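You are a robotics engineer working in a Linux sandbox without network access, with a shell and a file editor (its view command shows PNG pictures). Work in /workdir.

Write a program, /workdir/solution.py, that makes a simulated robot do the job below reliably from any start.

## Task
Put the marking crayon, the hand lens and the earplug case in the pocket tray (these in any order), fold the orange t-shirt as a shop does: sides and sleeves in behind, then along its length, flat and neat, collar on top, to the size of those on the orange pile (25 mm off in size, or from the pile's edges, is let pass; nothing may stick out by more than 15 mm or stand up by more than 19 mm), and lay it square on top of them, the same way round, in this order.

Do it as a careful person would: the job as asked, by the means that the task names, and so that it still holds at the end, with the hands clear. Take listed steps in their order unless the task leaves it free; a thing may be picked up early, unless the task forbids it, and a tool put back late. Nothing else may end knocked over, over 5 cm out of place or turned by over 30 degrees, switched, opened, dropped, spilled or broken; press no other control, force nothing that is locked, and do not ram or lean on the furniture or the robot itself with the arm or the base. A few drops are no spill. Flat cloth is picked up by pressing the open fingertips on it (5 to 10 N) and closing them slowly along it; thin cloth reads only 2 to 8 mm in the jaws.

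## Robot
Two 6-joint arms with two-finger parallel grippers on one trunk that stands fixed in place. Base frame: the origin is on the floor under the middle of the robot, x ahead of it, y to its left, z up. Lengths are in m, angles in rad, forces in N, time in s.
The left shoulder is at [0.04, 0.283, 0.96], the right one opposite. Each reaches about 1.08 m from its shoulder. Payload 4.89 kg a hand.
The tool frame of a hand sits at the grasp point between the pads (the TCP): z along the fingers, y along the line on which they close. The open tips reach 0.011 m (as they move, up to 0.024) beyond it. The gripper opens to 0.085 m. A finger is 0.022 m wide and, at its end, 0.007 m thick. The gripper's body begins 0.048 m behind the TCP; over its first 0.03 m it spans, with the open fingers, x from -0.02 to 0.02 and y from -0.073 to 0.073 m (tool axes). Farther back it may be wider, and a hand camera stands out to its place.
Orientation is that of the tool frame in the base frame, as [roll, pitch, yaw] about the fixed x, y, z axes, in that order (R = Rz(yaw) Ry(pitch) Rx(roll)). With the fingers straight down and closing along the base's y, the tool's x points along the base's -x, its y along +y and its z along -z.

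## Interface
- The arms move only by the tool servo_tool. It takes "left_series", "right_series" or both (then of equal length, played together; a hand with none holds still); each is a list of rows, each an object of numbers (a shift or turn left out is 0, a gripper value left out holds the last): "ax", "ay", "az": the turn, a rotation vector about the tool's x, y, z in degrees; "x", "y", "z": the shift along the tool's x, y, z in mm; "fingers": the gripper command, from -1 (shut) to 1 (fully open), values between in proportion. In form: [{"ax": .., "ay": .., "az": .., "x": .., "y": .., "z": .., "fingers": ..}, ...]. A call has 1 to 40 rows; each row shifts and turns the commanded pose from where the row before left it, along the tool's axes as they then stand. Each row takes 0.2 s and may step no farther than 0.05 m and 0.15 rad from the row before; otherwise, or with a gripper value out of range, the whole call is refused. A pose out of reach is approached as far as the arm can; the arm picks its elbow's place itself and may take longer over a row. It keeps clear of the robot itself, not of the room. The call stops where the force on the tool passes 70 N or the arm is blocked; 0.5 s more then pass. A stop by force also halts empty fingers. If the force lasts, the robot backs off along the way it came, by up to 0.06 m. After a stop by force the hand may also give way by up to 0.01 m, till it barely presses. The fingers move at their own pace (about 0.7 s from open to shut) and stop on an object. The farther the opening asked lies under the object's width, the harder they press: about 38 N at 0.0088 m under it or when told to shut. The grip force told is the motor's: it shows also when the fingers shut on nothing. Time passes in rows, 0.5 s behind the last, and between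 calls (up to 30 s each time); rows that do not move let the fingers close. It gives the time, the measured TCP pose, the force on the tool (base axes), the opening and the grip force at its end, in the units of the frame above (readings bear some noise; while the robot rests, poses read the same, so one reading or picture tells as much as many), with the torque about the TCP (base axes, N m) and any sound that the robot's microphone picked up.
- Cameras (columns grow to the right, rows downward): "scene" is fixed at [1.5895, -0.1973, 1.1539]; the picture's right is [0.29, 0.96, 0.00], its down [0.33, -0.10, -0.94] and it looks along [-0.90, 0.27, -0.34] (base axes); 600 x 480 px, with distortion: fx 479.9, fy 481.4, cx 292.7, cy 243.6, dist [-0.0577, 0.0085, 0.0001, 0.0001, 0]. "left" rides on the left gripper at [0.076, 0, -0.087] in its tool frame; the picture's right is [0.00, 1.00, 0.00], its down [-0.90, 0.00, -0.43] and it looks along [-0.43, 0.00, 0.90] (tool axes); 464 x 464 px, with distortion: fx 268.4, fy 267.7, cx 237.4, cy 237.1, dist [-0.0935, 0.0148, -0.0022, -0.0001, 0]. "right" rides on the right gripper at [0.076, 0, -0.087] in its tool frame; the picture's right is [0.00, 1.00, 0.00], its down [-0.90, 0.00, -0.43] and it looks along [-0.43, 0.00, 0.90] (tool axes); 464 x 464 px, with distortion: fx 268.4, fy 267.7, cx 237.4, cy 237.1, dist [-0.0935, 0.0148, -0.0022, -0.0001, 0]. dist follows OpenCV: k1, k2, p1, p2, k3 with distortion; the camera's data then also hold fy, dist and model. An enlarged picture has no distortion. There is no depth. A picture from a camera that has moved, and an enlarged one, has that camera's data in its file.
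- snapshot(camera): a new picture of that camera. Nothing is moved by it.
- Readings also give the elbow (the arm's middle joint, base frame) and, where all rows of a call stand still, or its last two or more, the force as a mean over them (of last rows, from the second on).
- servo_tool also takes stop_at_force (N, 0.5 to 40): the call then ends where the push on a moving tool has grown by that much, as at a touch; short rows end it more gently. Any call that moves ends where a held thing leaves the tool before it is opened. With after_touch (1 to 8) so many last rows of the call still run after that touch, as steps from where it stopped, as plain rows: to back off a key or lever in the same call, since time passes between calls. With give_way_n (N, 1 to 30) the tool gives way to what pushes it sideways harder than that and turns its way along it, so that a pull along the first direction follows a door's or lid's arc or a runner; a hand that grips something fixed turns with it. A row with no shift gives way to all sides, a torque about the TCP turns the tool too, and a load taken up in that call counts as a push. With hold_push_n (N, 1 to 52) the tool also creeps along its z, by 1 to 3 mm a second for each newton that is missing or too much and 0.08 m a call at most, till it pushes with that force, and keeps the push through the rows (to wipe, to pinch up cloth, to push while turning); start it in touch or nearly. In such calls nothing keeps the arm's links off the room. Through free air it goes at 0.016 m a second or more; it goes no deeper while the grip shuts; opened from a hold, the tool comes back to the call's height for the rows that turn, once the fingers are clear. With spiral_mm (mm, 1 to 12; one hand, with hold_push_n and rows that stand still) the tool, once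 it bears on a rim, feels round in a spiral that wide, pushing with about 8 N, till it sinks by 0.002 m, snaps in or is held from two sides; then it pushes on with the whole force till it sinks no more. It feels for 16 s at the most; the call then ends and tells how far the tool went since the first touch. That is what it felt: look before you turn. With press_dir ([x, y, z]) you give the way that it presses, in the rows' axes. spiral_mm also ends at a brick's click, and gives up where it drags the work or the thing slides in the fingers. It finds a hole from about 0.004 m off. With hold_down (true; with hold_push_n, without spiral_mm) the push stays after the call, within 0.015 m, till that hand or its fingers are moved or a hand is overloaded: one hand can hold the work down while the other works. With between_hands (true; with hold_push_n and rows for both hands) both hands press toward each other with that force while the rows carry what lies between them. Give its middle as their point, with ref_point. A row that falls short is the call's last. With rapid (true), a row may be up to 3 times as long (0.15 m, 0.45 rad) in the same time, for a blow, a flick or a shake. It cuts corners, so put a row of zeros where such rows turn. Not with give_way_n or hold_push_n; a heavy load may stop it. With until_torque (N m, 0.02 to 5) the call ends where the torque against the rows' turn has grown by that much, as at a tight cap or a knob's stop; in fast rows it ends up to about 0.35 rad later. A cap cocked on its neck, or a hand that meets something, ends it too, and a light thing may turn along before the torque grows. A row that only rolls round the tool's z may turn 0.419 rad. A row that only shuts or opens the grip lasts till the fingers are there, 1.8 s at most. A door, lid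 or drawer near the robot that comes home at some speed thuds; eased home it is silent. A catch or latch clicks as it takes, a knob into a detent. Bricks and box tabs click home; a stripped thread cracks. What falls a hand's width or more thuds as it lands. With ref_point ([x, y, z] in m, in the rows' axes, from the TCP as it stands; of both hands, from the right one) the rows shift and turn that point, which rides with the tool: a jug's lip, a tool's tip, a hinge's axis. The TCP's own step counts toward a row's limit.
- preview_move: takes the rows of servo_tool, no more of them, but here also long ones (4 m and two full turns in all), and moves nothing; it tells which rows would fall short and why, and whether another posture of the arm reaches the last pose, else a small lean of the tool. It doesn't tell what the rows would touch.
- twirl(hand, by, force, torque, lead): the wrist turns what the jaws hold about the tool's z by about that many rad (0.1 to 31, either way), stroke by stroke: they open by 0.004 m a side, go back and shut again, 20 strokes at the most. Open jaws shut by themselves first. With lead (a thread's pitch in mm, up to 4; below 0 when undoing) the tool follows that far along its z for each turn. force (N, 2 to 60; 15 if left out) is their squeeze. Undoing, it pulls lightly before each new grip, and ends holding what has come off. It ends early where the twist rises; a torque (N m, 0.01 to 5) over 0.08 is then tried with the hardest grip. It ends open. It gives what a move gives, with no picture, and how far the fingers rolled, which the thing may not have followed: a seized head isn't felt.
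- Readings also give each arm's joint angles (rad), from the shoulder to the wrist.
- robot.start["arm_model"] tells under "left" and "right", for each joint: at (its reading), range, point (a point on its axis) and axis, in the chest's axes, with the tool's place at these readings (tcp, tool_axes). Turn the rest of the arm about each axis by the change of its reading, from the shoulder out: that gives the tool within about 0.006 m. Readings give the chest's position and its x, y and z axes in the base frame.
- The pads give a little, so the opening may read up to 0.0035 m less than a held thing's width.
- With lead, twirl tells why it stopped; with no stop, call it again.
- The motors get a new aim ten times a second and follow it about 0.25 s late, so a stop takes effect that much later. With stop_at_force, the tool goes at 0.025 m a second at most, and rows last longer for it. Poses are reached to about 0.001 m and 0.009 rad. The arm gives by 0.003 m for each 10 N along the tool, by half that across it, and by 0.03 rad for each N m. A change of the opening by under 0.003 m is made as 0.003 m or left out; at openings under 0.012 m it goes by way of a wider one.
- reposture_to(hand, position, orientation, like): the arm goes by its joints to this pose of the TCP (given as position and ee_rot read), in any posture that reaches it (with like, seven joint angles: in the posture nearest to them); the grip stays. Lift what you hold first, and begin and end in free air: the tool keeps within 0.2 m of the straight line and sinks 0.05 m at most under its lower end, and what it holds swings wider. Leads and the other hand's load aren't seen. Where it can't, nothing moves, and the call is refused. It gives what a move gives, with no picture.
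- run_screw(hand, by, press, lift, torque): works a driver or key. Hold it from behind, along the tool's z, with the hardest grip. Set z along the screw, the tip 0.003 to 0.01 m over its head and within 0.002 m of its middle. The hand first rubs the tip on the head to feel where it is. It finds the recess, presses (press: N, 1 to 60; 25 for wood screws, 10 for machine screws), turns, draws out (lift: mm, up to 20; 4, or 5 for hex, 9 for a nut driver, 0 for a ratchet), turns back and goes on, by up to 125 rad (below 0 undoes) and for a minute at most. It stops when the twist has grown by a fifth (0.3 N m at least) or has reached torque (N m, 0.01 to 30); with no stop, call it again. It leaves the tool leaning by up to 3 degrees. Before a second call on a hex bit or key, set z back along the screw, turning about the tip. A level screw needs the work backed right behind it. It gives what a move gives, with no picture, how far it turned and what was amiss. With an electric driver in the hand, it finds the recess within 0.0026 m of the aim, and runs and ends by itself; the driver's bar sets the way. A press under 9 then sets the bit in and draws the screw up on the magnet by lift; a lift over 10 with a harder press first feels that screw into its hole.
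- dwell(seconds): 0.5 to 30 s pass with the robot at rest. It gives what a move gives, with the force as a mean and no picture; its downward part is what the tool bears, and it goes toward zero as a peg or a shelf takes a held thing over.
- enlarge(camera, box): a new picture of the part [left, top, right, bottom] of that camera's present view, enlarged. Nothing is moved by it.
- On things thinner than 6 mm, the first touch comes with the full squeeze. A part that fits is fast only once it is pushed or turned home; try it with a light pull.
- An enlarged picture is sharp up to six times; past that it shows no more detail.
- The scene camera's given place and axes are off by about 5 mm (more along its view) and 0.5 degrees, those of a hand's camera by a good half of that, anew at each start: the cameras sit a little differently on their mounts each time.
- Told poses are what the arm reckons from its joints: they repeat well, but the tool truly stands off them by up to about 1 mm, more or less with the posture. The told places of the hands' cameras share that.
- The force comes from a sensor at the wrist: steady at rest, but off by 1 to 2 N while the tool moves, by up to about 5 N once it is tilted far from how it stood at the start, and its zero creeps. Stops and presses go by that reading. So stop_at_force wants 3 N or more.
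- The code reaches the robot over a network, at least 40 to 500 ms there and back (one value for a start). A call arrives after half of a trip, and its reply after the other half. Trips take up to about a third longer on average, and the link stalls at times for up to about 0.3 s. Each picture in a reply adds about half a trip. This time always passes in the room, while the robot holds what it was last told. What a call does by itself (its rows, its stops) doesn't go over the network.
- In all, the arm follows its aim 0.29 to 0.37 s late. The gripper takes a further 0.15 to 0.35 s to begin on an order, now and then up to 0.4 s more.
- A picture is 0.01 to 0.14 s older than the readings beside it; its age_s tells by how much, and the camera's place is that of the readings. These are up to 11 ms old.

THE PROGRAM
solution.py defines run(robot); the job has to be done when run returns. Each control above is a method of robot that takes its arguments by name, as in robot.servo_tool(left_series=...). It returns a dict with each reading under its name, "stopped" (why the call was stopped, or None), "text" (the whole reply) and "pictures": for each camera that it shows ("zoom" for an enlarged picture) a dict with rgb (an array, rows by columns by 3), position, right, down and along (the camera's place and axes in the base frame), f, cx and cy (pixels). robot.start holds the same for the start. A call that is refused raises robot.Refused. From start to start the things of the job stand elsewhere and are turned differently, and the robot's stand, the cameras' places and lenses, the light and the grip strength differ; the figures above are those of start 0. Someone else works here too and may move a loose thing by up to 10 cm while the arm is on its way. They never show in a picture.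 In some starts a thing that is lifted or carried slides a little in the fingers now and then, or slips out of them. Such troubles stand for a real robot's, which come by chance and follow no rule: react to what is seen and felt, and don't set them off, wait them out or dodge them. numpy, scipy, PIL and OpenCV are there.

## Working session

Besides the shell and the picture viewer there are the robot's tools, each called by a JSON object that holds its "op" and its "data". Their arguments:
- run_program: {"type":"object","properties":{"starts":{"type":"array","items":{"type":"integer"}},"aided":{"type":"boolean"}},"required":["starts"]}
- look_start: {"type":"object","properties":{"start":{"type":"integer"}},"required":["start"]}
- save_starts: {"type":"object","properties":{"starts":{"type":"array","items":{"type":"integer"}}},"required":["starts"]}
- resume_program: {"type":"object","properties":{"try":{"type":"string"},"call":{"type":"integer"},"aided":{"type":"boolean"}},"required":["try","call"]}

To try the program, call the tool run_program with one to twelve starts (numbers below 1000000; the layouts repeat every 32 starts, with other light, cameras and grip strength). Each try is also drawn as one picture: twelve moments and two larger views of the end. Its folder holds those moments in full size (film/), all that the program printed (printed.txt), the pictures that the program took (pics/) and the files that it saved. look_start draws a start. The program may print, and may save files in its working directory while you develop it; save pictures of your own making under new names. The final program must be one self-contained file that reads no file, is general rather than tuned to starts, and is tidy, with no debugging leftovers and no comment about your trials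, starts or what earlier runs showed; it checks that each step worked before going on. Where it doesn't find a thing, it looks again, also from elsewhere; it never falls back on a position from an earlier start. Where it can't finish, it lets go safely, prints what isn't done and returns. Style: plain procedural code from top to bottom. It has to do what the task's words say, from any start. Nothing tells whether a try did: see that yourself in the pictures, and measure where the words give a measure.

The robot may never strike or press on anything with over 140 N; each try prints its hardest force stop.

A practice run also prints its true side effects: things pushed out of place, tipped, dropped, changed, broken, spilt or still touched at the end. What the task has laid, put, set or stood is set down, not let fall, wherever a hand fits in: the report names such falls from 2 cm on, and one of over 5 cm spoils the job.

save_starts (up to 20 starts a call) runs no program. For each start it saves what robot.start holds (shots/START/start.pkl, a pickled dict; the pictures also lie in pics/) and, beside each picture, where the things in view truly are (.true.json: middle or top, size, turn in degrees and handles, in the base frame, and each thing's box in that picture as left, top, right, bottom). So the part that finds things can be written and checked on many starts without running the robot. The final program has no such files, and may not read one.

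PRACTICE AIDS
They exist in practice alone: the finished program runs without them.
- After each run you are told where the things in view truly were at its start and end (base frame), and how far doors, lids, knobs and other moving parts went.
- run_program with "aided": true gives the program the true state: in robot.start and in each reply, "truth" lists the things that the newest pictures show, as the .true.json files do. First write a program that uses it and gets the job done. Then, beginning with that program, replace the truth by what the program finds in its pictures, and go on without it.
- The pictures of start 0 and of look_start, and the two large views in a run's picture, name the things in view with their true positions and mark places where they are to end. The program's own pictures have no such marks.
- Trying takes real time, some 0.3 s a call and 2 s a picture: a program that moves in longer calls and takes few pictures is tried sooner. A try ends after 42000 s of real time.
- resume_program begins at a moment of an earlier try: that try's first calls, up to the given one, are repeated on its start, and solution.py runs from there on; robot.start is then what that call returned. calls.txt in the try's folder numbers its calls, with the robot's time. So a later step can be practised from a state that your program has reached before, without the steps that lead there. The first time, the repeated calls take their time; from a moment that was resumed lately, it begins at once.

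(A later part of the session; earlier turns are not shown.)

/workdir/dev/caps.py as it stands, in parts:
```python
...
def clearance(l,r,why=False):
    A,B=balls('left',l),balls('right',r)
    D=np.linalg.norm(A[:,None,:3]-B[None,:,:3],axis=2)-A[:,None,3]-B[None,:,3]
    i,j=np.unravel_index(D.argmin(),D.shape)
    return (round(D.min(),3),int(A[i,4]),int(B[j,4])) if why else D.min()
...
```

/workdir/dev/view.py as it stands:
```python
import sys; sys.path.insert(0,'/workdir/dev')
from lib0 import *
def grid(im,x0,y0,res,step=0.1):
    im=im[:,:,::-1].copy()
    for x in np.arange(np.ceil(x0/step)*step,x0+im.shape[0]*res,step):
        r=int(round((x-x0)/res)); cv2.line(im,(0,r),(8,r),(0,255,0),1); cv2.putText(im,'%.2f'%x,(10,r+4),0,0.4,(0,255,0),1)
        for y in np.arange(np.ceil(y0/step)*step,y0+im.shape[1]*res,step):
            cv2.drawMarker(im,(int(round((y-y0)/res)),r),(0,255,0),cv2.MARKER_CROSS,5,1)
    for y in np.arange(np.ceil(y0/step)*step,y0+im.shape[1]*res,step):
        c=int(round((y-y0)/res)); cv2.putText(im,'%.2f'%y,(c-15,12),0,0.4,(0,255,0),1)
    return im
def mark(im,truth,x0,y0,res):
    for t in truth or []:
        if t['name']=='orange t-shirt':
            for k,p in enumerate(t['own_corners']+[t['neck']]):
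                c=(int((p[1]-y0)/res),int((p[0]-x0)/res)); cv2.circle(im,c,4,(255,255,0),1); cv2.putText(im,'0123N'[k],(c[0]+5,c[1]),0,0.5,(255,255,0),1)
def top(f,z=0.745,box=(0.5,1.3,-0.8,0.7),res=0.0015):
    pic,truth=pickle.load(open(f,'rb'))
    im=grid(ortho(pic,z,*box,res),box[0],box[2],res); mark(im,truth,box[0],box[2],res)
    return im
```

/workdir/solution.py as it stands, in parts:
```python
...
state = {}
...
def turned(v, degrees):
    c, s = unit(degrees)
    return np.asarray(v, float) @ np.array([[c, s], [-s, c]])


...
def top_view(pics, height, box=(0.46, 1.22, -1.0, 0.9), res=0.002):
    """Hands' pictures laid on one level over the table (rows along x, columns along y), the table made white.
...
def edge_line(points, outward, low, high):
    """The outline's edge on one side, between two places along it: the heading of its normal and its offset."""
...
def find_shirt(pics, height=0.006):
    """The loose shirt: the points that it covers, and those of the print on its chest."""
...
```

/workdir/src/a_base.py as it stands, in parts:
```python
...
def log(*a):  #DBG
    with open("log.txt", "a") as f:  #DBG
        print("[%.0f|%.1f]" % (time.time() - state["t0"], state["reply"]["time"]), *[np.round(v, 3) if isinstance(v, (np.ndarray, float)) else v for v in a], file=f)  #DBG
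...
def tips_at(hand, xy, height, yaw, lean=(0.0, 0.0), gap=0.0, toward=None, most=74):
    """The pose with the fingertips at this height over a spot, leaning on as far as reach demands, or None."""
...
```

```bash
cd /workdir && cat tmp/t5.py; cat tmp/t6.py; cat dev/heapfit.py; cat dev/build.py
```

```text
import sys,glob,pickle,time,os; os.chdir('/workdir/tmp')
exec(open('/workdir/solution.py').read())
L=lambda f:pickle.load(open(f,'rb'))
if not os.path.exists('lens.pk'):
    data=[]
    for d in sorted(glob.glob('/workdir/runs/01[23]_start*')):
        n=int(d.split('start')[-1])%32; edge=.63 if n in(4,6,17,18,28) else .58
        fs=sorted(glob.glob(d+'/p*_I_*')); seenpos=set()
        for i,f in enumerate(fs):
            p,t=L(f); T={x['name']:x for x in t or []}; th=T.get('hand lens')
            if not th or th['centre'][2]>0.756: continue
            key=(tuple(np.round(p['position'],2)),tuple(np.round(th['centre'],2)))
            if key in seenpos: continue
            seenpos.add(key)
            near=p['position'][2]<1.1
            c=np.array(th['centre'][:2])
            if not near and abs(c[1]-p['position'][1])>0.36: continue
            v=top_view([p],0.011,box_round(c,0.15),0.001) if near else top_view([p],0.012,(0.46,1.22,p['position'][1]-0.36,p['position'][1]+0.36))
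            if not v['seen'][np.linalg.norm(v['xy']-c,axis=2)<0.04].all(): continue
            ty=T['pocket tray']['centre'][1] if 'pocket tray' in T and 'centre' in T['pocket tray'] else c[1]+.5
            ok=(v['x']>edge+.004)&(v['y']<max(ty,c[1])+.13)&(v['y']>min(c[1]-.2,ty-1.1))
            data.append((f,near,{k:(a.astype(np.float32) if k in('hue','saturation','value','xy') else a) for k,a in v.items() if k in('hue','saturation','value','seen','xy','res')},ok,c))
    pickle.dump(data,open('lens.pk','wb'))
data=L('lens.pk'); print(len(data),sum(d[1] for d in data))
def mean_over(img,k): return cv2.filter2D(img,-1,k/k.sum())
def score(view,mode):
    chroma=view["saturation"]*view["value"]
    black=np.clip(mode[0]-view["value"],0,0.3)*(chroma<0.12)*view["seen"]
    spot=mean_over(black,disc(view,0.022)); around=mean_over(black,disc(view,0.06))
    steps=[np.round(0.024/view['res']*unit(a)).astype(int) for a in range(0,180,15)]
    fl=np.max([np.minimum(np.roll(spot,s,(0,1)),np.roll(spot,-s,(0,1))) for s in steps],0)
    return (spot-mode[1]*around-mode[2]*fl)*~grown(view,coloured(view,"orange"),0.009)
for mode in ((.5,1.5,0),(.5,1,1),(.5,1.5,1),(.6,1,1),(.6,1.5,1),(.7,1,1),(.5,1,2)):
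    R=[]
    for f,near,v,ok,c in data:
        s=score(v,mode)*ok; d=np.linalg.norm(v['xy']-c,axis=2)
        R.append((near,s[d<0.03].max(),s[d>0.04].max()))
    R=np.array(R)
    print(mode,*['| n%d true %s false %s wrong %d'%(k,np.round(np.percentile(R[R[:,0]==k,1],[0,3,10,50]),3),np.round(np.percentile(R[R[:,0]==k,2],[50,90,97,100]),3),((R[:,0]==k)&(R[:,2]>R[:,1])).sum()) for k in(0,1)])
import sys,glob,pickle,time,os; os.chdir('/workdir/tmp')
exec(open('/workdir/solution.py').read())
L=lambda f:pickle.load(open(f,'rb'))
if not os.path.exists('lens.pk'):
    data=[]
    for d in sorted(glob.glob('/workdir/runs/01[23]_start*')):
        n=int(d.split('start')[-1])%32; edge=.63 if n in(4,6,17,18,28) else .58
        fs=sorted(glob.glob(d+'/p*_I_*')); seenpos=set()
        for i,f in enumerate(fs):
            p,t=L(f); T={x['name']:x for x in t or []}; th=T.get('hand lens')
            if not th or th['centre'][2]>0.756: continue
            key=(tuple(np.round(p['position'],2)),tuple(np.round(th['centre'],2)))
            if key in seenpos: continue
            seenpos.add(key)
            near=p['position'][2]<1.1
            c=np.array(th['centre'][:2])
            if not near and abs(c[1]-p['position'][1])>0.36: continue
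            v=top_view([p],0.011,box_round(c,0.15),0.001) if near else top_view([p],0.012,(0.46,1.22,p['position'][1]-0.36,p['position'][1]+0.36))
            if not v['seen'][np.linalg.norm(v['xy']-c,axis=2)<0.04].all(): continue
            ty=T['pocket tray']['centre'][1] if 'pocket tray' in T and 'centre' in T['pocket tray'] else c[1]+.5
            ok=(v['x']>edge+.004)&(v['y']<max(ty,c[1])+.13)&(v['y']>min(c[1]-.2,ty-1.1))
            data.append((f,near,{k:(a.astype(np.float32) if k in('hue','saturation','value','xy') else a) for k,a in v.items() if k in('hue','saturation','value','seen','xy','res')},ok,c))
    pickle.dump(data,open('lens.pk','wb'))
data=L('lens.pk'); print(len(data),sum(d[1] for d in data))
def mean_over(img,k): return cv2.filter2D(img,-1,k/k.sum())
def score(view,mode):
    chroma=view["saturation"]*view["value"]
    black=np.clip(mode[0]-view["value"],0,0.3)*(chroma<0.12)*view["seen"]
    spot=mean_over(black,disc(view,0.022)); around=mean_over(black,disc(view,0.06))
    steps=[np.round(0.024/view['res']*unit(a)).astype(int) for a in range(0,180,15)]
    fl=np.max([np.minimum(np.roll(spot,s,(0,1)),np.roll(spot,-s,(0,1))) for s in steps],0)
    return (spot-mode[1]*around-mode[2]*fl)*~grown(view,coloured(view,"orange"),0.009)

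cells=[]
for mode in ((.7,1.5,1),(.75,1.5,1),(.65,1.5,1.5),(.8,1.2,1),(.7,2,1)):
    R=[]
    for f,near,v,ok,c in data:
        s=score(v,mode)*ok; d=np.linalg.norm(v['xy']-c,axis=2)
        R.append((near,s[d<0.03].max(),s[d>0.04].max()))
        if mode==(.7,1.5,1) and (R[-1][2]>0.1 or R[-1][1]<0.11):
            p=L(f)[0]; w=v['xy'][np.unravel_index(np.argmax(s*(d>0.04)),s.shape)]
            for q,val in ((c,R[-1][1]),(w,R[-1][2])):
                im=np.clip(top_view([p],0.011,box_round(q,0.06),0.001)['rgb'][:119,:119,::-1]*170,0,255).astype(np.uint8).copy()
                cv2.putText(im,'%s %d %.2f'%(f.split('start')[1][:3],near,val),(1,11),0,.4,(0,255,0),1); cells.append(im)
    R=np.array(R)
    print(mode,*['| n%d true %s false %s wrong %d'%(k,np.round(np.percentile(R[R[:,0]==k,1],[0,3,10,50]),3),np.round(np.percentile(R[R[:,0]==k,2],[50,90,97,100]),3),((R[:,0]==k)&(R[:,2]>R[:,1])).sum()) for k in(0,1)])
while len(cells)%12: cells.append(cells[0]*0)
cv2.imwrite('o.png',np.vstack([np.hstack(cells[i:i+12]) for i in range(0,len(cells),12)]))
import sys,glob,pickle; sys.path.insert(0,'/workdir/dev')
from view import *
import json
def T(n):
    out={}
    for f in glob.glob(f'/workdir/shots/{n}/pics/*.true.json'):
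        d=json.load(open(f)); d=d if isinstance(d,list) else d.get('things',d)
        for t in d: out.setdefault(t['name'],t)
    return out
def key(n): t=T(n)['orange t-shirt']; return np.array(t['own_corners']+[t['neck']])[:,:2]
def fit(n):
    A,B=key(0),key(n); a,b=A-A.mean(0),B-B.mean(0)
    th=np.arctan2((a[:,0]*b[:,1]-a[:,1]*b[:,0]).sum(),(a*b).sum()); R=np.array([[np.cos(th),np.sin(th)],[-np.sin(th),np.cos(th)]])
    return lambda p:(np.array(p)-A.mean(0))@R+B.mean(0),np.degrees(th)
if __name__=='__main__':
  ims=[]
  for s in (1,20):
    pic,truth=pickle.load(open(f'runs/007_start{s}/heap.pkl','rb')); f,th=fit(s); c=f((0.76,0.02))
    x0,y0=c[0]-0.17,c[1]-0.32; res=0.0006
    im=grid(ortho(pic,0.752,x0,x0+0.33,y0,y0+0.66,res),x0,y0,res,0.05); mark(im,truth,x0,y0,res)
    for p in ((0.715,-0.14),(0.803,0.255),(0.811,0.264)):
        q=f(p); cv2.circle(im,(int((q[1]-y0)/res),int((q[0]-x0)/res)),5,(255,0,255),2)
    ims.append(im[:549,:1099]); print(th,pic['position'])
  cv2.imwrite('tmp/a.png',np.vstack(ims))
import sys,re
final='--final' in sys.argv
fs=[a for a in sys.argv[1:] if not a.startswith('--')]
t=''.join(open('/workdir/src/'+f+'.py').read().rstrip('\n')+'\n' for f in fs)
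if final:
    t=''.join(l for l in t.splitlines(True) if '#DBG' not in l)
    t=re.sub(r'\n{4,}','\n\n\n',t)
compile(t,'solution.py','exec')
open('/workdir/solution.py','w').write(t); print(len(t.splitlines()),'lines')
```

```bash
cd /workdir && python3 - <<'E'
import pickle,glob,json
names={}
for f in sorted(glob.glob('runs/01[0123]_start*/p*.pkl'))[::3]:
    pic,tr=pickle.load(open(f,'rb'))
    for t in tr or []:
        names.setdefault(t['name'],(f,t))
for k,v in names.items():
    if any(w in k for w in('shirt','pile','fold','goal','stack')): print(v)
print(list(names))
E
grep -rh -i -E '0\.372|0\.286' runs/*/printed.txt runs/*/log.txt shots/*/pics/*.true.json 2>/dev/null | cut -c1-220 | head -5; python3 dev/heapfit.py
```

```text
('runs/010_start0/p001_c1hang_scene.pkl', {'name': 'orange t-shirt', 'centre': [0.416, -0.092, 0.978], 'corners': [[0.418, -0.367, 0.862], [0.481, -0.368, 0.913], [0.444, 0.279, 1.177], [0.359, 0.251, 0.789]], 'top_z': 1.194, 'own_corners': [[0.444, 0.279, 1.177], [0.376, 0.252, 0.785], [0.369, -0.273, 0.655], [0.398, -0.198, 1.074]], 'lies_open': 0.18, 'neck': [0.474, -0.332, 0.986]})
('runs/010_start0/p007_c2mid_scene.pkl', {'name': 'folded orange t-shirt', 'centre': [0.851, -0.543, 0.769], 'size': [0.286, 0.372, 0.02], 'yaw': -82.0, 'tilt': 0, 'foot_top_z': [0.76, 0.779]})
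['marking crayon', 'pocket tray', 'hand lens', 'orange t-shirt', 'earplug case', 'folded orange t-shirt', 'leaflet', 'blue depth block', 'core piece']
[{'name': 'marking crayon', 'centre': [0.669, -0.332, 0.748], 'size': [0.019, 0.09, 0.016], 'yaw': -85.0, 'tilt': 0, 'foot_top_z': [0.74, 0.756]}, {'name': 'pocket tray', 'top': [0.783, 0.384, 0.744], 'size': [0.134, 0.2
[{'name': 'marking crayon', 'centre': [0.669, -0.332, 0.748], 'size': [0.019, 0.09, 0.016], 'yaw': -85.0, 'tilt': 0, 'foot_top_z': [0.74, 0.756]}, {'name': 'pocket tray', 'top': [0.783, 0.383, 0.744], 'size': [0.134, 0.2
[57|30.5] {'centre': array([ 0.854, -0.531]), 'length': 0.372, 'width': 0.286, 'heading': 5.0}
[57|30.5] {'centre': array([ 0.851, -0.543]), 'length': 0.372, 'width': 0.286, 'heading': 8.0}
[61|34.9] {'centre': array([ 0.854, -0.531]), 'length': 0.372, 'width': 0.286, 'heading': 5.0}
-3.119444432960876 [0.6443 0.1888 1.2075]
0.7636048613595556 [0.6443 0.1298 1.2081]
```

View /workdir/tmp/a.png

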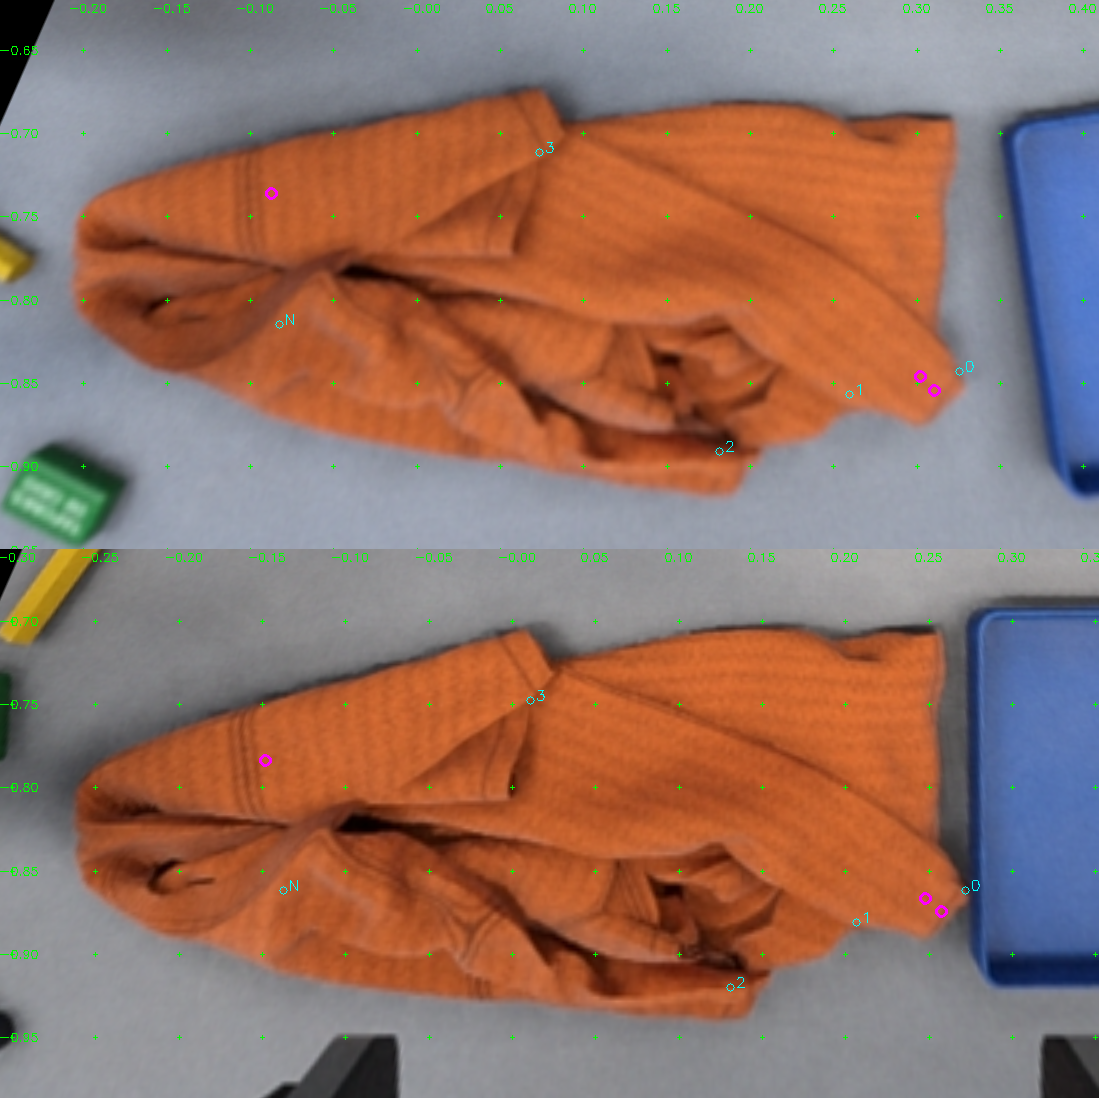

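```bash
cd /workdir && python3 - <<'E'
import glob,re
for d in sorted(glob.glob('runs/013_start*')):
    L=open(d+'/log.txt').read().splitlines(); out=[]
    for i,l in enumerate(L):
        m=re.match(r'\[(\d+)\|([\d.]+)\] (down|shut|held|again|Ahang|Bhang|Claid|Dlift) ',l)
        if m:
            g=re.findall(r'g([\d.]+)/(-?\d+)',l); F=re.findall(r'F\[[^\]]*, ([-\d.]+)\]',l)
            k=m.group(3)
            if k=='down': out.append('\n     F%s,%s'%tuple(F[:2]))
            elif k!='again': out.append('%s %s/%s %s/%s'%(k,*g[0],*g[1]))
    print(d[-3:],' '.join(out))
E
grep -h -B1 -A3 -E 'STOP|SHORT' runs/013_start{384,419,622}/log.txt | cut -c1-330 | head -30
```

```text
384 
     F7.3,0.9 shut 4.0/13 4.3/41 held 3.1/41 4.0/40 Ahang 3.1/40 4.0/41 
     F10.4,9.5 shut 3.7/41 3.7/41 held 2.8/41 3.1/41 Bhang 2.8/41 3.1/41 
     F9.8,5.3 shut 5.6/4 1.9/40 held 3.1/34 1.9/40 Claid 3.1/34 1.9/41 
     F7.9,4.6 shut 4.0/41 4.0/40 held 3.7/41 4.7/4
419 
     F6.0,0.7 shut 4.7/31 7.7/17 held 4.3/31 7.1/16 Ahang 4.3/31 6.5/13 
     F10.7,10.3 shut 4.0/31 5.9/13 held 3.7/31 4.3/31 Bhang 3.7/31 4.3/31 
     F9.2,6.3 shut 2.8/31 4.0/31 held 2.8/31 3.1/31 Claid 2.8/31 3.1/31 
     F8.6,4.2 shut 2.8/31 3.7/31 held 2.8/31 3.7/30
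454 
     F7.0,1.1 shut 3.9/11 8.6/26 held 3.5/34 8.2/26 Ahang 3.5/34 8.2/25 
     F8.4,10.6 shut 3.9/33 3.1/34 held 3.5/8 3.5/12 Bhang 3.1/34 3.1/34 
     F10.4,11.0 shut 5.9/9 3.5/14 held 3.5/33 2.7/34 Claid 3.5/34 2.7/34 
     F6.8,5.5 shut 5.9/10 5.1/20 held 4.7/34 3.9/34
481 
     F7.8,1.5 shut 5.5/14 8.0/20 held 4.8/22 7.6/23 Ahang 4.8/23 7.1/23 
     F10.2,9.2 shut 4.8/14 4.4/23 held 3.9/23 3.9/23 Bhang 3.9/23 3.9/23 
     F9.4,7.9 shut 4.8/23 4.4/23 held 4.8/23 3.9/23 Claid 4.8/23 3.9/23 
     F8.9,3.9 shut 8.5/12 4.8/23 held 6.4/18 4.8/23
520 
     F6.4,3.2 shut 4.0/24 6.7/20 held 3.5/24 6.5/19 Ahang 3.5/24 6.0/18 
     F11.6,8.1 shut 4.0/24 5.5/5 held 4.0/24 3.2/24 Bhang 4.0/24 3.2/24 
     F9.0,10.0 shut 4.7/7 3.5/24 held 3.2/24 4.0/3 Claid 3.2/24 4.5/3 
     F11.7,6.4 shut 5.5/24 3.2/24 held 5.5/24 3.2/24
549 
     F7.5,4.0 shut 4.4/35 9.7/34 held 4.4/34 9.2/33 Ahang 4.4/35 8.8/32 
     F11.0,9.7 shut 4.0/35 4.4/35 held 3.6/35 4.0/35 Bhang 3.6/35 4.0/34 
     F8.4,9.7 shut 2.3/34 2.3/12 held 2.3/35 2.1/35 Claid 2.3/34 2.1/35 
     F10.4,3.6 shut 4.0/28 4.4/35 held 3.6/35 4.4/35
593 
     F6.8,0.5 shut 3.2/40 4.5/41 held 4.5/6 4.5/40 Ahang 4.5/6 4.5/41 
     F12.0,8.3 shut 3.5/42 5.1/8 held 3.2/41 5.1/7 Bhang 3.2/40 5.1/7 
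     F10.1,9.7 shut 2.9/41 2.9/12 held 2.4/40 1.9/41 Claid 2.4/41 1.9/41 
     F9.1,3.2 shut 6.7/13 3.5/41 held 3.5/41 3.2/41
622 
     F8.3,1.2 shut 4.0/14 7.2/22 held 4.0/14 6.8/21 Ahang 4.0/14 6.8/20 
     F11.3,10.7 shut 2.9/41 6.0/12 held 2.3/41 4.8/41 Bhang 2.3/41 4.8/40 
     F9.8,9.2 shut 4.0/41 4.8/5 held 4.0/41 2.9/40 Claid 4.0/41 2.9/41 
     F9.2,6.6 shut 5.2/41 5.6/41 held 4.4/40 4.8/41
668 
     F6.8,1.0 shut 4.4/20 8.8/19 held 4.0/20 8.8/20 Ahang 4.0/20 8.0/19 
     F11.9,4.4 shut 3.6/20 3.6/20 held 2.4/20 4.0/7 Bhang 2.4/19 3.6/18 
     F12.1,6.7 shut 3.2/8 3.6/7 held 3.2/20 2.8/20 Claid 3.2/19 2.8/20 
     F6.1,2.0 shut 4.0/20 4.8/4 held 4.0/20 4.8/4 Dlift 4.0/20 4.8/4 
     F0.2,1.3 shut 0.0/16 3.6/7 held 0.0/16 3.2/20
694 
     F5.4,1.5 shut 3.6/33 7.1/30 held 3.6/33 6.7/34 Ahang 3.6/34 6.7/34 
     F9.4,11.7 shut 5.3/8 6.3/12 held 4.4/5 4.8/34 Bhang 4.4/5 4.8/34 
     F8.4,10.2 shut 4.8/4 2.7/34 held 3.2/32 2.3/34 Claid 3.2/31 2.3/33 
     F7.5,5.6 shut 6.3/17 6.7/15 held 4.8/34 6.1/28
723 
     F5.4,5.7 shut 3.6/31 8.8/30 held 3.6/31 8.3/31 Ahang 3.1/30 8.1/31 
     F11.2,7.2 shut 3.6/13 4.4/31 held 3.9/3 3.9/31 Bhang 3.9/4 3.9/31 
     F9.2,7.7 shut 3.1/30 2.9/12 held 3.1/32 2.3/31 Claid 3.1/30 2.1/32 
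     F8.0,9.8 shut 3.1/31 3.6/31 held 3.1/31 3.1/30
765 
     F7.6,3.5 shut 3.5/31 6.7/18 held 4.3/4 6.5/17 Ahang 4.3/4 6.5/16 
     F14.1,4.6 shut 6.7/8 4.1/9 held 3.5/30 3.2/31 Bhang 3.5/31 3.2/31 
     F9.7,8.8 shut 4.1/31 4.3/8 held 4.9/6 3.5/31 Claid 4.9/6 3.5/31 
     F10.5,4.9 shut 4.1/31 4.1/31 held 4.1/30 4.1/31
[5540|347.6] again l [0.865 0.324 0.779] F[-0.2, -0.2, -0.5] g3.7/40 | r [0.627 0.332 0.785] F[-1.6, -1.6, -1.8] g4.7/5
[5647|351.2] SHORT left [0.867 0.396 1.114 0.    0.    0.   ] [ 0.865  0.374  1.067 -0.263 -0.116 -0.205] time: 351.2 left_position: [0.8653, 0.3743, 1.067] left_ee_rot: [-3.138, -0.002, 3.137] left_wrist_force: [-0.3, 0.0, -1.2] left_torque: [-0.02, 0.0, 0.0] left_finger_gap: 0.0037 left_grip_force: 40.8
[5647|351.2] STOP the left hand fell short l [0.865 0.374 1.067] F[-0.3, 0.0, -1.2] g3.7/41 | r [0.62  0.374 1.069] F[-0.8, -1.2, 1.0] g3.1/42
[5647|351.2] FAIL Traceback (most recent call last):
  File "solution.py", line 1175, in run
    fold_length(strip)
--
[4372|313.8] held l [0.859 0.228 0.78 ] F[0.1, -0.1, -0.7] g2.8/31 | r [0.62  0.232 0.786] F[-0.7, 0.2, 0.4] g3.7/30
[4636|318.2] SHORT right [ 6.1400e-01  3.6400e-01  1.1170e+00 -2.0000e-02  2.4007e+01  1.9992e+01] [ 0.614  0.35   1.099  0.079 23.818 20.221] time: 318.2 left_position: [0.8631, 0.3662, 1.1137] left_ee_rot: [3.138, -0.004, 3.14] left_wrist_force: [-0.4, -0.3, -0.4] left_torque: [0.03, -0.01, 0.0] left_finger_gap: 0.0028 left_gr
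[4636|318.2] STOP the right hand fell short l [0.863 0.366 1.114] F[-0.4, -0.3, -0.4] g2.8/31 | r [0.614 0.35  1.099] F[0.1, -0.5, 0.6] g3.7/31
[4636|318.2] FAIL Traceback (most recent call last):
  File "solution.py", line 1175, in run
    fold_length(strip)
--
[4713|238.7] held l [0.864 0.35  0.78 ] F[0.8, 0.6, 0.8] g4.4/40 | r [0.621 0.342 0.783] F[1.3, 0.0, -0.9] g4.8/41
[4871|241.7] STOP stopped in row 12 (left hand): the arm was blocked (arm near the other arm); the commanded pose is now the measured one l [0.866 0.371 1.022] F[-0.3, -0.3, -0.8] g4.4/41 | r [0.615 0.354 1.024] F[0.0, 0.5, -0.1] g4.8/41
[4871|241.7] FAIL Traceback (most recent call last):
  File "solution.py", line 1175, in run
    fold_length(strip)
```

```bash
cd /workdir && python3 - <<'E'
import sys,glob,re; sys.path.insert(0,'dev')
from caps import *
for d in sorted(glob.glob('runs/013_start*')):
    for l in open(d+'/log.txt'):
        if ' STOP ' in l or ' Dlift ' in l:
            P=[np.array(m.split(),float) for m in re.findall(r'[lr] \[([^\]]*)\]',l)]
            if len(P)==2 and P[0][2]>0.9:
                print(d[-3:],l.split(']')[1][:50],P,clearance(np.r_[P[0],0,0,0],np.r_[P[1],0,24,20],True))
print()
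for y in (0.15,0.2,0.25,0.3,0.35):
  for z in (0.78,0.95,1.11,1.2):
    row=[]
    for ll,rl in (((0,0),(30,0)),((0,0),(24,20)),((0,0),(20,30)),((0,-15),(24,20)),((0,-15),(20,30)),((0,-15),(30,0)),((-10,-10),(30,20))):
        l=tips_at('left',(0.855,y),z-.76,0,ll); r=tips_at('right',(0.625,y),z-.76,0,rl)
        row.append(clearance(l,r,True) if l is not None and r is not None else None)
    print(y,z,*['%.3f(%d%d)'%c if c else 'None' for c in row])
E
tail -5 runs/013_start419/calls.txt | cut -c1-600
```

```text
384  STOP the left hand fell short l [0.865 0.374 1.06 [array([0.865, 0.374, 1.067]), array([0.62 , 0.374, 1.069])] (np.float64(0.081), 5, 3)
419  STOP the right hand fell short l [0.863 0.366 1.1 [array([0.863, 0.366, 1.114]), array([0.614, 0.35 , 1.099])] (np.float64(0.094), 5, 1)
454  STOP the right hand fell short l [0.916 0.388 1.1 [array([0.916, 0.388, 1.114]), array([0.676, 0.392, 1.105])] (np.float64(0.058), 5, 1)
481  STOP the left hand fell short l [0.859 0.394 1.09 [array([0.859, 0.394, 1.092]), array([0.624, 0.377, 1.087])] (np.float64(0.091), 5, 3)
520  STOP the right hand fell short l [0.861 0.382 1.1 [array([0.861, 0.382, 1.112]), array([0.611, 0.354, 1.09 ])] (np.float64(0.103), 5, 1)
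549  STOP the left hand fell short l [0.869 0.386 1.01 [array([0.869, 0.386, 1.019]), array([0.609, 0.4  , 1.006])] (np.float64(0.063), 5, 3)
593  STOP the right hand fell short l [0.501 0.6   1.0 [array([0.501, 0.6  , 1.084]), array([ 1.091, -0.368,  0.78 ])] (np.float64(1.0), 5, 5)
593  STOP the right hand fell short l [0.913 0.392 1.1 [array([0.913, 0.392, 1.114]), array([0.668, 0.388, 1.103])] (np.float64(0.064), 5, 1)
622  STOP stopped in row 12 (left hand): the arm was b [array([0.866, 0.371, 1.022]), array([0.615, 0.354, 1.024])] (np.float64(0.099), 5, 3)
668  STOP stopped in row 7 (right hand): the held thin [array([0.5  , 0.601, 1.08 ]), array([ 0.799, -0.291,  0.851])] (np.float64(0.821), 5, 5)
668  Dlift l [0.913 0.366 1.115 [array([0.913, 0.366, 1.115]), array([0.663, 0.335, 1.116])] (np.float64(0.094), 5, 1)
694  STOP the left hand fell short l [0.869 0.384 1.07 [array([0.869, 0.384, 1.07 ]), array([0.628, 0.368, 1.066])] (np.float64(0.094), 5, 3)
723  STOP the left hand fell short l [0.861 0.378 1.08 [array([0.861, 0.378, 1.086]), array([0.622, 0.365, 1.083])] (np.float64(0.093), 5, 1)
765  STOP the left hand fell short l [0.86  0.384 1.07 [array([0.86 , 0.384, 1.074]), array([0.614, 0.367, 1.069])] (np.float64(0.093), 5, 3)

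0.15 0.78 0.129(53) 0.128(21) 0.125(21) 0.135(21) 0.134(21) 0.137(21) 0.162(21)
0.15 0.95 0.099(53) 0.128(21) 0.125(21) 0.135(21) 0.134(21) 0.137(21) 0.162(21)
0.15 1.11 0.104(51) 0.121(21) 0.118(21) 0.135(21) 0.134(21) 0.137(21) 0.137(20)
0.15 1.2 0.095(31) 0.098(31) 0.099(21) 0.117(21) 0.117(21) 0.118(21) 0.120(20)
0.2 0.78 0.117(53) 0.128(21) 0.125(21) 0.135(21) 0.134(21) 0.137(21) 0.162(21)
0.2 0.95 0.081(53) 0.128(21) 0.125(21) 0.135(21) 0.134(21) 0.120(53) 0.162(21)
0.2 1.11 0.085(51) 0.124(21) 0.121(21) 0.135(21) 0.134(21) 0.121(53) 0.141(20)
0.2 1.2 0.084(51) 0.102(31) 0.103(21) 0.120(21) 0.119(21) 0.122(21) 0.119(20)
0.25 0.78 0.105(53) 0.128(21) 0.125(21) 0.135(21) 0.134(21) 0.136(53) 0.162(21)
0.25 0.95 0.062(53) 0.128(21) 0.125(21) 0.135(21) 0.134(21) 0.100(53) 0.162(21)
0.25 1.11 0.064(51) 0.121(51) 0.125(21) 0.135(21) 0.134(21) 0.097(53) 0.145(21)
0.25 1.2 0.065(51) 0.107(31) 0.106(21) 0.123(21) 0.123(21) 0.107(51) 0.123(20)
0.3 0.78 0.093(53) 0.128(21) 0.125(21) 0.135(21) 0.134(21) 0.122(53) 0.162(21)
0.3 0.95 0.044(53) 0.127(53) 0.125(21) 0.135(21) 0.134(21) 0.080(53) 0.147(53)
0.3 1.11 0.040(53) 0.107(51) 0.125(21) 0.135(21) 0.134(21) 0.073(53) 0.130(51)
0.3 1.2 0.060(51) 0.096(51) 0.110(21) 0.123(21) 0.122(21) 0.101(51) 0.123(20)
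0.35 0.78 0.082(53) 0.128(21) 0.125(21) 0.135(21) 0.134(21) 0.107(53) 0.162(21)
0.35 0.95 0.027(53) 0.108(53) 0.125(21) 0.135(21) 0.134(21) 0.060(53) 0.124(53)
0.35 1.11 0.039(53) 0.091(51) 0.118(51) 0.131(51) 0.134(21) 0.072(53) 0.105(51)
0.35 1.2 0.060(51) 0.087(51) 0.102(51) 0.122(52) 0.122(21) 0.097(51) 0.103(51)
182 309.0 s servo_tool
183 311.9 s servo_tool
184 313.8 s servo_tool
185 318.2 s servo_tool
186 318.3 s snapshot
```

```bash
cd /workdir && python3 - <<'E'
import pickle,cv2,numpy as np
exec(open('solution.py').read())
pic,tr=pickle.load(open('runs/013_start668/p048_Dlook_right.pkl','rb'))
v=top_view([pic],0.008,(0.46,1.22,-0.4,0.5))
a=np.clip(v['rgb'][...,::-1]*170,0,255).astype(np.uint8)
b=pic['rgb'][:,:,::-1]
a=cv2.resize(a,(550,464)); print(pic['position'],pic['along'])
ims=[b,a]
for f in ('p054_E_right','p058_F_right'):
    pic,tr=pickle.load(open(f'runs/013_start668/{f}.pkl','rb')); ims.append(pic['rgb'][:,:,::-1])
cv2.imwrite('tmp/s1.png',np.hstack(ims))
E
```

```text
[0.56   0.0019 0.9912] [ 0.7512  0.2674 -0.6034]
```

View /workdir/tmp/s1.png

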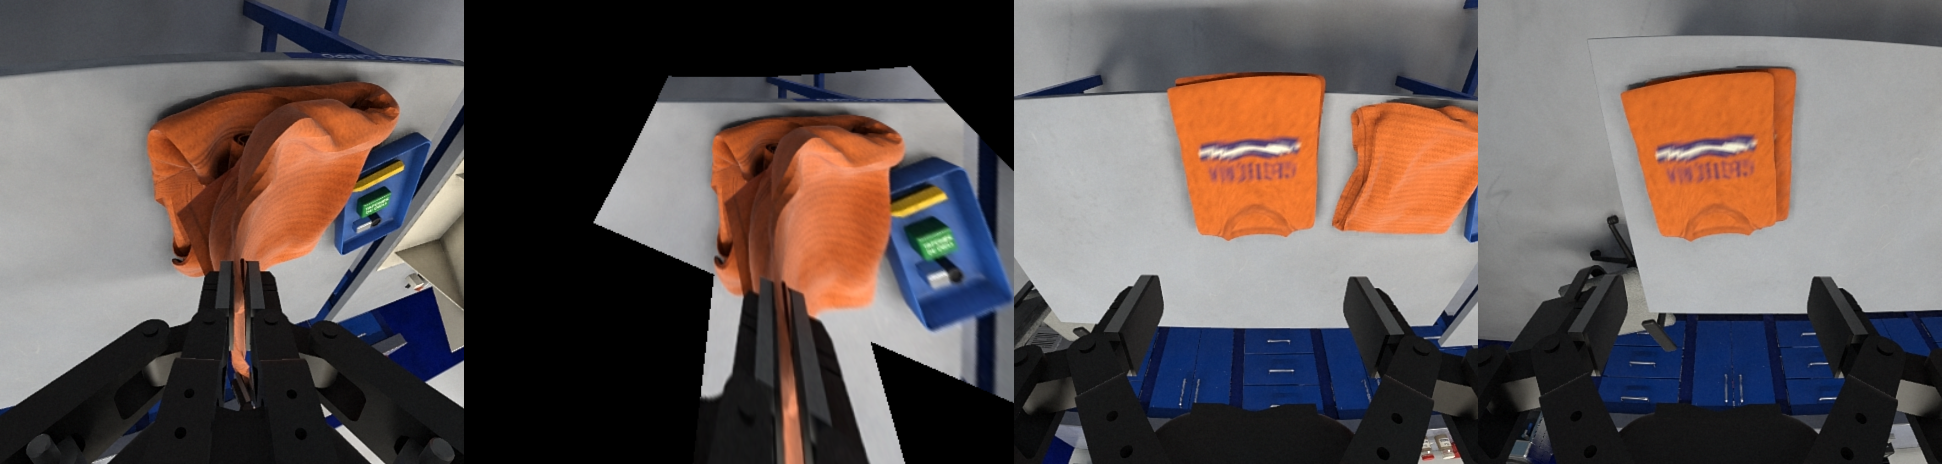

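```bash
cd /workdir && grep -h '\] H l' runs/013_start*/log.txt | awk '{print $NF}' | tr '\n' ' '; cat > tmp/t7.py <<'E'
import sys,glob,pickle,os; os.chdir('/workdir/tmp')
exec(open('/workdir/solution.py').read())
L=lambda f:pickle.load(open(f,'rb'))
for d in sorted(glob.glob('/workdir/runs/010_start*'))+sorted(glob.glob('/workdir/runs/013_start*')):
    fs=[f for f in sorted(glob.glob(d+'/p*_A_*')) if 'scene' not in f]
    pics=[L(f)[0] for f in fs]
    import re
    if '010' in d: state['pile']=dict(centre=np.array([0.851,-0.543]),length=.372,width=.286,heading=8)
    else: state['pile']=dict(centre=np.array([0.8,-1.5]),length=.372,width=.286,heading=8)
    s=find_shirt(pics); P=s['points']; near=P[:,0].min()
    way,hem=edge_line(P,90,-near-0.34,-near-0.1)
    ink=turned(s['ink'],-way); off=np.percentile(ink[:,1],99.5)+.14-.093
    Q=turned(P,-way)
    prof=[hem-Q[np.abs(Q[:,1]-off-du)<0.006,0].min() if (np.abs(Q[:,1]-off-du)<0.006).any() else 0 for du in (0.06,0.03,0,-0.05,-0.1,-0.14,-0.2,-0.25)]
    side=[Q[np.abs(Q[:,0]-(hem-a))<0.006,1].max()-off for a in (0.03,0.15,0.3)]
    print(d[-12:],'way %.1f area %.3f'%(way,s['area']),np.round(prof,3),'ink %.3f..%.3f w %.3f'%(hem-ink[:,0].max(),hem-ink[:,0].min(),np.ptp(ink[:,1])),'side',np.round(side,3))
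E
python3 tmp/t7.py
```

```text
0.807 0.807 0.807 0.807 0.807 0.807 0.807 0.807 0.807 0.807 0.807 0.807 s/010_start0 way 88.1 area 0.268 [0.623 0.63  0.639 0.651 0.634 0.614 0.608 0.593] ink 0.435..0.469 w 0.148 side [0.085 0.097 0.1  ]
010_start128 way 87.5 area 0.272 [0.622 0.629 0.637 0.645 0.641 0.613 0.603 0.586] ink 0.432..0.468 w 0.156 side [0.098 0.109 0.112]
010_start160 way 91.8 area 0.258 [0.599 0.612 0.623 0.644 0.63  0.607 0.605 0.594] ink 0.416..0.462 w 0.144 side [0.039 0.078 0.101]
010_start192 way 88.8 area 0.262 [0.603 0.614 0.624 0.643 0.632 0.613 0.597 0.584] ink 0.432..0.467 w 0.170 side [0.09  0.093 0.096]
010_start224 way 88.8 area 0.270 [0.62  0.628 0.637 0.652 0.635 0.62  0.609 0.594] ink 0.431..0.466 w 0.140 side [0.092 0.095 0.1  ]
010_start256 way 90.0 area 0.270 [0.624 0.632 0.64  0.656 0.628 0.618 0.61  0.594] ink 0.434..0.504 w 0.166 side [0.091 0.099 0.105]
010_start288 way 88.9 area 0.274 [0.62  0.632 0.641 0.658 0.662 0.653 0.634 0.615] ink 0.434..0.468 w 0.153 side [0.089 0.097 0.104]
/010_start32 way 140.4 area 0.200 [0.336 0.376 0.397 0.439 0.45  0.425 0.358 0.313] ink 0.157..0.290 w 0.050 side [0.096 0.12  0.094]
010_start320 way 87.1 area 0.268 [0.612 0.62  0.627 0.641 0.624 0.604 0.593 0.581] ink 0.425..0.460 w 0.154 side [0.106 0.11  0.115]
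010_start352 way 92.5 area 0.264 [0.607 0.618 0.631 0.66  0.649 0.648 0.628 0.604] ink 0.427..0.471 w 0.157 side [0.035 0.063 0.083]
/010_start64 way 140.2 area 0.209 [0.35  0.384 0.406 0.442 0.446 0.424 0.371 0.337] ink 0.154..0.297 w 0.038 side [0.112 0.127 0.096]
/010_start96 way 91.1 area 0.253 [0.609 0.61  0.608 0.597 0.586 0.581 0.576 0.567] ink 0.437..0.472 w 0.166 side [0.103 0.105 0.1  ]
013_start384 way 101.3 area 0.218 [0.52  0.528 0.534 0.54  0.544 0.552 0.568 0.517] ink 0.435..0.475 w 0.067 side [0.106 0.117 0.11 ]
013_start419 way 99.5 area 0.220 [0.523 0.53  0.534 0.538 0.542 0.549 0.559 0.549] ink 0.430..0.474 w 0.105 side [0.099 0.106 0.104]
013_start454 way 90.0 area 0.225 [0.58  0.578 0.572 0.558 0.544 0.54  0.532 0.516] ink 0.410..0.444 w 0.166 side [0.119 0.121 0.107]
013_start481 way 104.0 area 0.210 [0.501 0.511 0.517 0.527 0.535 0.545 0.558 0.473] ink 0.423..0.465 w 0.077 side [0.092 0.093 0.094]
013_start520 way 99.3 area 0.237 [0.573 0.575 0.573 0.57  0.564 0.567 0.566 0.56 ] ink 0.425..0.465 w 0.089 side [0.093 0.099 0.092]
013_start549 way 90.0 area 0.205 [0.514 0.514 0.514 0.51  0.508 0.508 0.508 0.498] ink 0.410..0.446 w 0.160 side [0.145 0.139 0.127]
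013_start593 way 92.3 area 0.212 [0.524 0.529 0.533 0.533 0.531 0.534 0.543 0.378] ink 0.426..0.468 w 0.079 side [0.113 0.119 0.11 ]
013_start622 way 96.2 area 0.213 [0.523 0.528 0.531 0.536 0.54  0.546 0.554 0.392] ink 0.434..0.476 w 0.122 side [0.093 0.102 0.102]
013_start668 way 92.7 area 0.235 [0.584 0.578 0.573 0.565 0.558 0.558 0.555 0.549] ink 0.426..0.462 w 0.190 side [0.096 0.102 0.101]
013_start694 way 97.6 area 0.211 [0.514 0.522 0.526 0.532 0.533 0.54  0.552 0.374] ink 0.427..0.465 w 0.079 side [0.098 0.109 0.101]
013_start723 way 94.7 area 0.221 [0.527 0.535 0.536 0.538 0.54  0.545 0.55  0.545] ink 0.437..0.479 w 0.161 side [0.104 0.114 0.106]
013_start765 way 91.0 area 0.244 [0.591 0.59  0.589 0.582 0.574 0.577 0.572 0.571] ink 0.431..0.472 w 0.136 side [0.096 0.106 0.105]
```

```bash
cd /workdir && python3 - <<'E'
import glob,re,numpy as np
for d in sorted(glob.glob('runs/013_start*')):
    L=open(d+'/log.txt').read().splitlines()
    s=[l for l in L if '] sides' in l][0]; S=np.array(eval(s.split('sides')[1]))
    t=[l for l in L if '] strip' in l][0]; w=float(re.search(r"width': np.float64\(([\d.]+)",t).group(1)); c=re.search(r"array\(\[([^\]]*)",t).group(1); h=float(re.search(r"heading': np.float64\(([\d.]+)",t).group(1))
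    W=w*1000+S[1]-S[0]; n=len(W)
    print(d[-3:],'w',np.round(W[[0,2,5,n//2,n-5,n-1]]),'far',-S[0][[0,2,5,n//2,n-5,n-1]],'near',S[1][[0,2,5,n//2,n-5,n-1]],c,'%.1f'%h)
E
grep -h -E 'picked|set down' runs/013_start{384,419,454,520}/log.txt | cut -c1-150 | head -20; python3 - <<'E'
import pickle,glob
for s in (384,419,454):
    for f in sorted(glob.glob(f'/workdir/runs/013_start{s}/p*_H_scene.pkl')):
        print([t for t in pickle.load(open(f,'rb'))[1] if t['name']=='orange t-shirt'])
E
```

```text
384 w [278. 284. 290. 290. 282. 282.] far [-2 -2  0  0 -2  0] near [-8 -2  2  2 -4 -6] 0.748, 0.059 90.0
419 w [274. 278. 284. 290. 294. 288.] far [ 0 -2  0  0  4  4] near [-14  -8  -4   2   2  -4]  0.74198121, -0.0480313  90.0
454 w [273. 277. 282. 278. 286. 281.] far [ 7  3  2 -3  4  0] near [-15  -7  -1   0   1   0]  0.80665645, -0.01100689 90.3
481 w [262. 270. 276. 280. 276. 280.] far [-2  0  0  2  0  4] near [-12  -6   0   2   0   0] 0.746, 0.075 90.0
520 w [288. 293. 294. 290. 290. 290.] far [ 2  2  1 -2 -1  0] near [-6 -1  1  0 -1 -2]  0.74792921, -0.04261741 90.9
549 w [276. 284. 290. 300. 308. 314.] far [-7 -5 -3  1  7  7] near [-16 -10  -6   0   2   8] 0.74349681, 0.15804456 90.0
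593 w [276. 280. 282. 286. 284. 294.] far [-1 -1 -1  0  2  7] near [-9 -5 -3  0 -4  1] 0.79912644, 0.02227311 90.2
622 w [290. 294. 296. 292. 292. 288.] far [6 6 4 0 2 2] near [-8 -4  0  0 -2 -6] 0.744, 0.078 90.0
668 w [276. 288. 290. 298. 290. 290.] far [-6 -2 -2  0  0  2] near [-11  -3  -1   5  -3  -5]  0.79550124, -0.09603896 90.0
694 w [276. 281. 286. 286. 276. 274.] far [ 4  4  3  0 -1 -4] near [-9 -4  2  5 -4 -3] 0.75155591, 0.08429324 89.6
723 w [272. 277. 281. 280. 277. 280.] far [-1 -1  1  0  0  1] near [-7 -2  0  0 -3 -1]  0.74599656, -0.00411694 89.8
765 w [274. 284. 286. 288. 282. 284.] far [ 2  2  0  0 -4  2] near [-16  -6  -2   0  -2  -6] 0.742, 0.036 90.0
[38|22.5] picked l [ 0.652 -0.336  0.785] F[-1.6, 0.6, -1.2] g19.2/34 | r [ 0.501 -0.6    1.078] F[0.1, 0.1, 0.2] g85.3/0
[56|32.0] set down 0.774 l [0.719 0.386 0.775] F[0.3, 0.2, 1.2] g19.2/34 | r [ 0.501 -0.6    1.078] F[0.1, 0.0, 0.3] g85.3/0
[100|56.0] picked l [0.499 0.599 1.079] F[0.0, -0.1, -0.2] g85.3/0 | r [ 0.825 -0.287  0.781] F[0.1, -0.1, -0.1] g38.1/36
[115|62.8] set down 0.766 l [0.499 0.599 1.079] F[-0.1, -0.1, -0.6] g85.3/0 | r [ 0.633 -0.274  0.767] F[0.3, -0.3, 0.7] g38.1/36
[156|87.2] picked l [ 0.631 -0.275  0.781] F[-0.3, 0.1, -1.1] g38.1/32 | r [ 0.501 -0.601  1.08 ] F[0.4, -0.2, 0.4] g85.3/0
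[174|96.6] set down 0.77 l [0.784 0.379 0.771] F[0.1, 1.1, 0.6] g38.1/33 | r [ 0.5   -0.601  1.08 ] F[-0.1, -0.4, 0.4] g85.3/0
[215|122.1] picked l [0.502 0.6   1.08 ] F[0.2, -0.1, -0.6] g84.9/0 | r [ 1.003 -0.245  0.784] F[-0.4, -0.6, -0.9] g22.0/20
[234|131.0] set down 0.769 l [0.502 0.6   1.08 ] F[-0.2, 0.4, -0.4] g84.9/0 | r [ 0.629 -0.271  0.769] F[-0.9, -0.8, -0.8] g22.0/20
[290|157.9] picked l [ 0.628 -0.273  0.783] F[-0.2, 0.4, -1.9] g22.0/21 | r [ 0.501 -0.6    1.08 ] F[0.0, 0.2, 0.3] g85.3/0
[323|168.8] set down 0.771 l [0.846 0.394 0.772] F[-0.2, 0.6, -0.4] g22.0/22 | r [ 0.501 -0.599  1.08 ] F[-0.4, -0.1, 0.5] g85.3/0
[41|21.6] picked l [0.5   0.597 1.08 ] F[0.3, 0.6, 0.3] g85.3/0 | r [ 0.67  -0.459  0.782] F[0.2, -0.6, -0.5] g18.9/25
[52|27.3] set down 0.768 l [0.5   0.597 1.08 ] F[0.2, 0.8, -0.9] g85.3/0 | r [ 0.63  -0.342  0.767] F[0.0, 0.1, 0.7] g18.9/25
[86|46.3] picked l [ 0.625 -0.342  0.784] F[0.0, 0.0, -0.5] g17.7/22 | r [ 0.5   -0.599  1.08 ] F[-0.5, -0.8, -0.2] g85.3/0
[152|73.9] set down 0.773 l [0.651 0.2   0.776] F[0.7, 0.1, 1.0] g17.7/22 | r [ 0.5   -0.599  1.08 ] F[0.2, -0.3, 0.1] g85.3/0
[186|93.3] picked l [0.502 0.599 1.083] F[0.4, 0.0, 0.1] g85.3/0 | r [ 0.785 -0.482  0.78 ] F[-0.2, -0.1, 0.1] g38.1/30
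[197|99.0] set down 0.766 l [0.502 0.599 1.083] F[0.9, 0.4, -0.5] g85.3/0 | r [ 0.63  -0.341  0.765] F[-0.3, 0.0, 1.0] g38.1/30
[230|117.9] picked l [ 0.624 -0.341  0.782] F[-0.6, 0.1, -0.1] g38.1/30 | r [ 0.5   -0.602  1.08 ] F[0.3, -0.6, -0.1] g84.9/0
[251|126.8] set down 0.771 l [0.711 0.195 0.772] F[1.1, -0.8, 0.6] g38.1/31 | r [ 0.501 -0.602  1.08 ] F[0.1, -0.3, 0.0] g84.9/0
[291|144.9] picked l [0.502 0.6   1.081] F[1.1, 0.2, 0.1] g84.9/0 | r [ 0.917 -0.37   0.782] F[0.0, 0.3, -0.3] g22.0/18
[315|151.2] set down 0.767 l [0.502 0.6   1.081] F[-0.3, -0.1, -0.2] g84.9/0 | r [ 0.63  -0.338  0.767] F[0.1, 0.1, 1.5] g22.0/18
[{'name': 'orange t-shirt', 'centre': [0.755, 0.018, 0.758], 'corners': [[0.72, -0.233, 0.764], [0.778, -0.234, 0.769], [0.825, 0.267, 0.75], [0.644, 0.268, 0.75]], 'top_z': 0.807, 'own_corners': [[0.799, 0.279, 0.742], [0.816, 0.213, 0.742], [0.855, 0.137, 0.773], [0.681, 0.019, 0.768]], 'lies_open': 0.28, 'neck': [0.793, -0.131, 0.755]}]
[{'name': 'orange t-shirt', 'centre': [0.775, -0.167, 0.758], 'corners': [[0.777, -0.413, 0.77], [0.874, 0.071, 0.75], [0.695, 0.094, 0.75], [0.71, -0.413, 0.764]], 'top_z': 0.807, 'own_corners': [[0.85, 0.086, 0.742], [0.859, 0.019, 0.742], [0.888, -0.061, 0.773], [0.702, -0.158, 0.768]], 'lies_open': 0.28, 'neck': [0.795, -0.32, 0.755]}]
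[{'name': 'orange t-shirt', 'centre': [0.878, 0.02, 0.758], 'corners': [[0.847, -0.233, 0.764], [0.905, -0.232, 0.769], [0.943, 0.269, 0.75], [0.763, 0.267, 0.75]], 'top_z': 0.807, 'own_corners': [[0.917, 0.281, 0.742], [0.936, 0.216, 0.742], [0.976, 0.14, 0.773], [0.804, 0.019, 0.768]], 'lies_open': 0.28, 'neck': [0.919, -0.129, 0.755]}]
```

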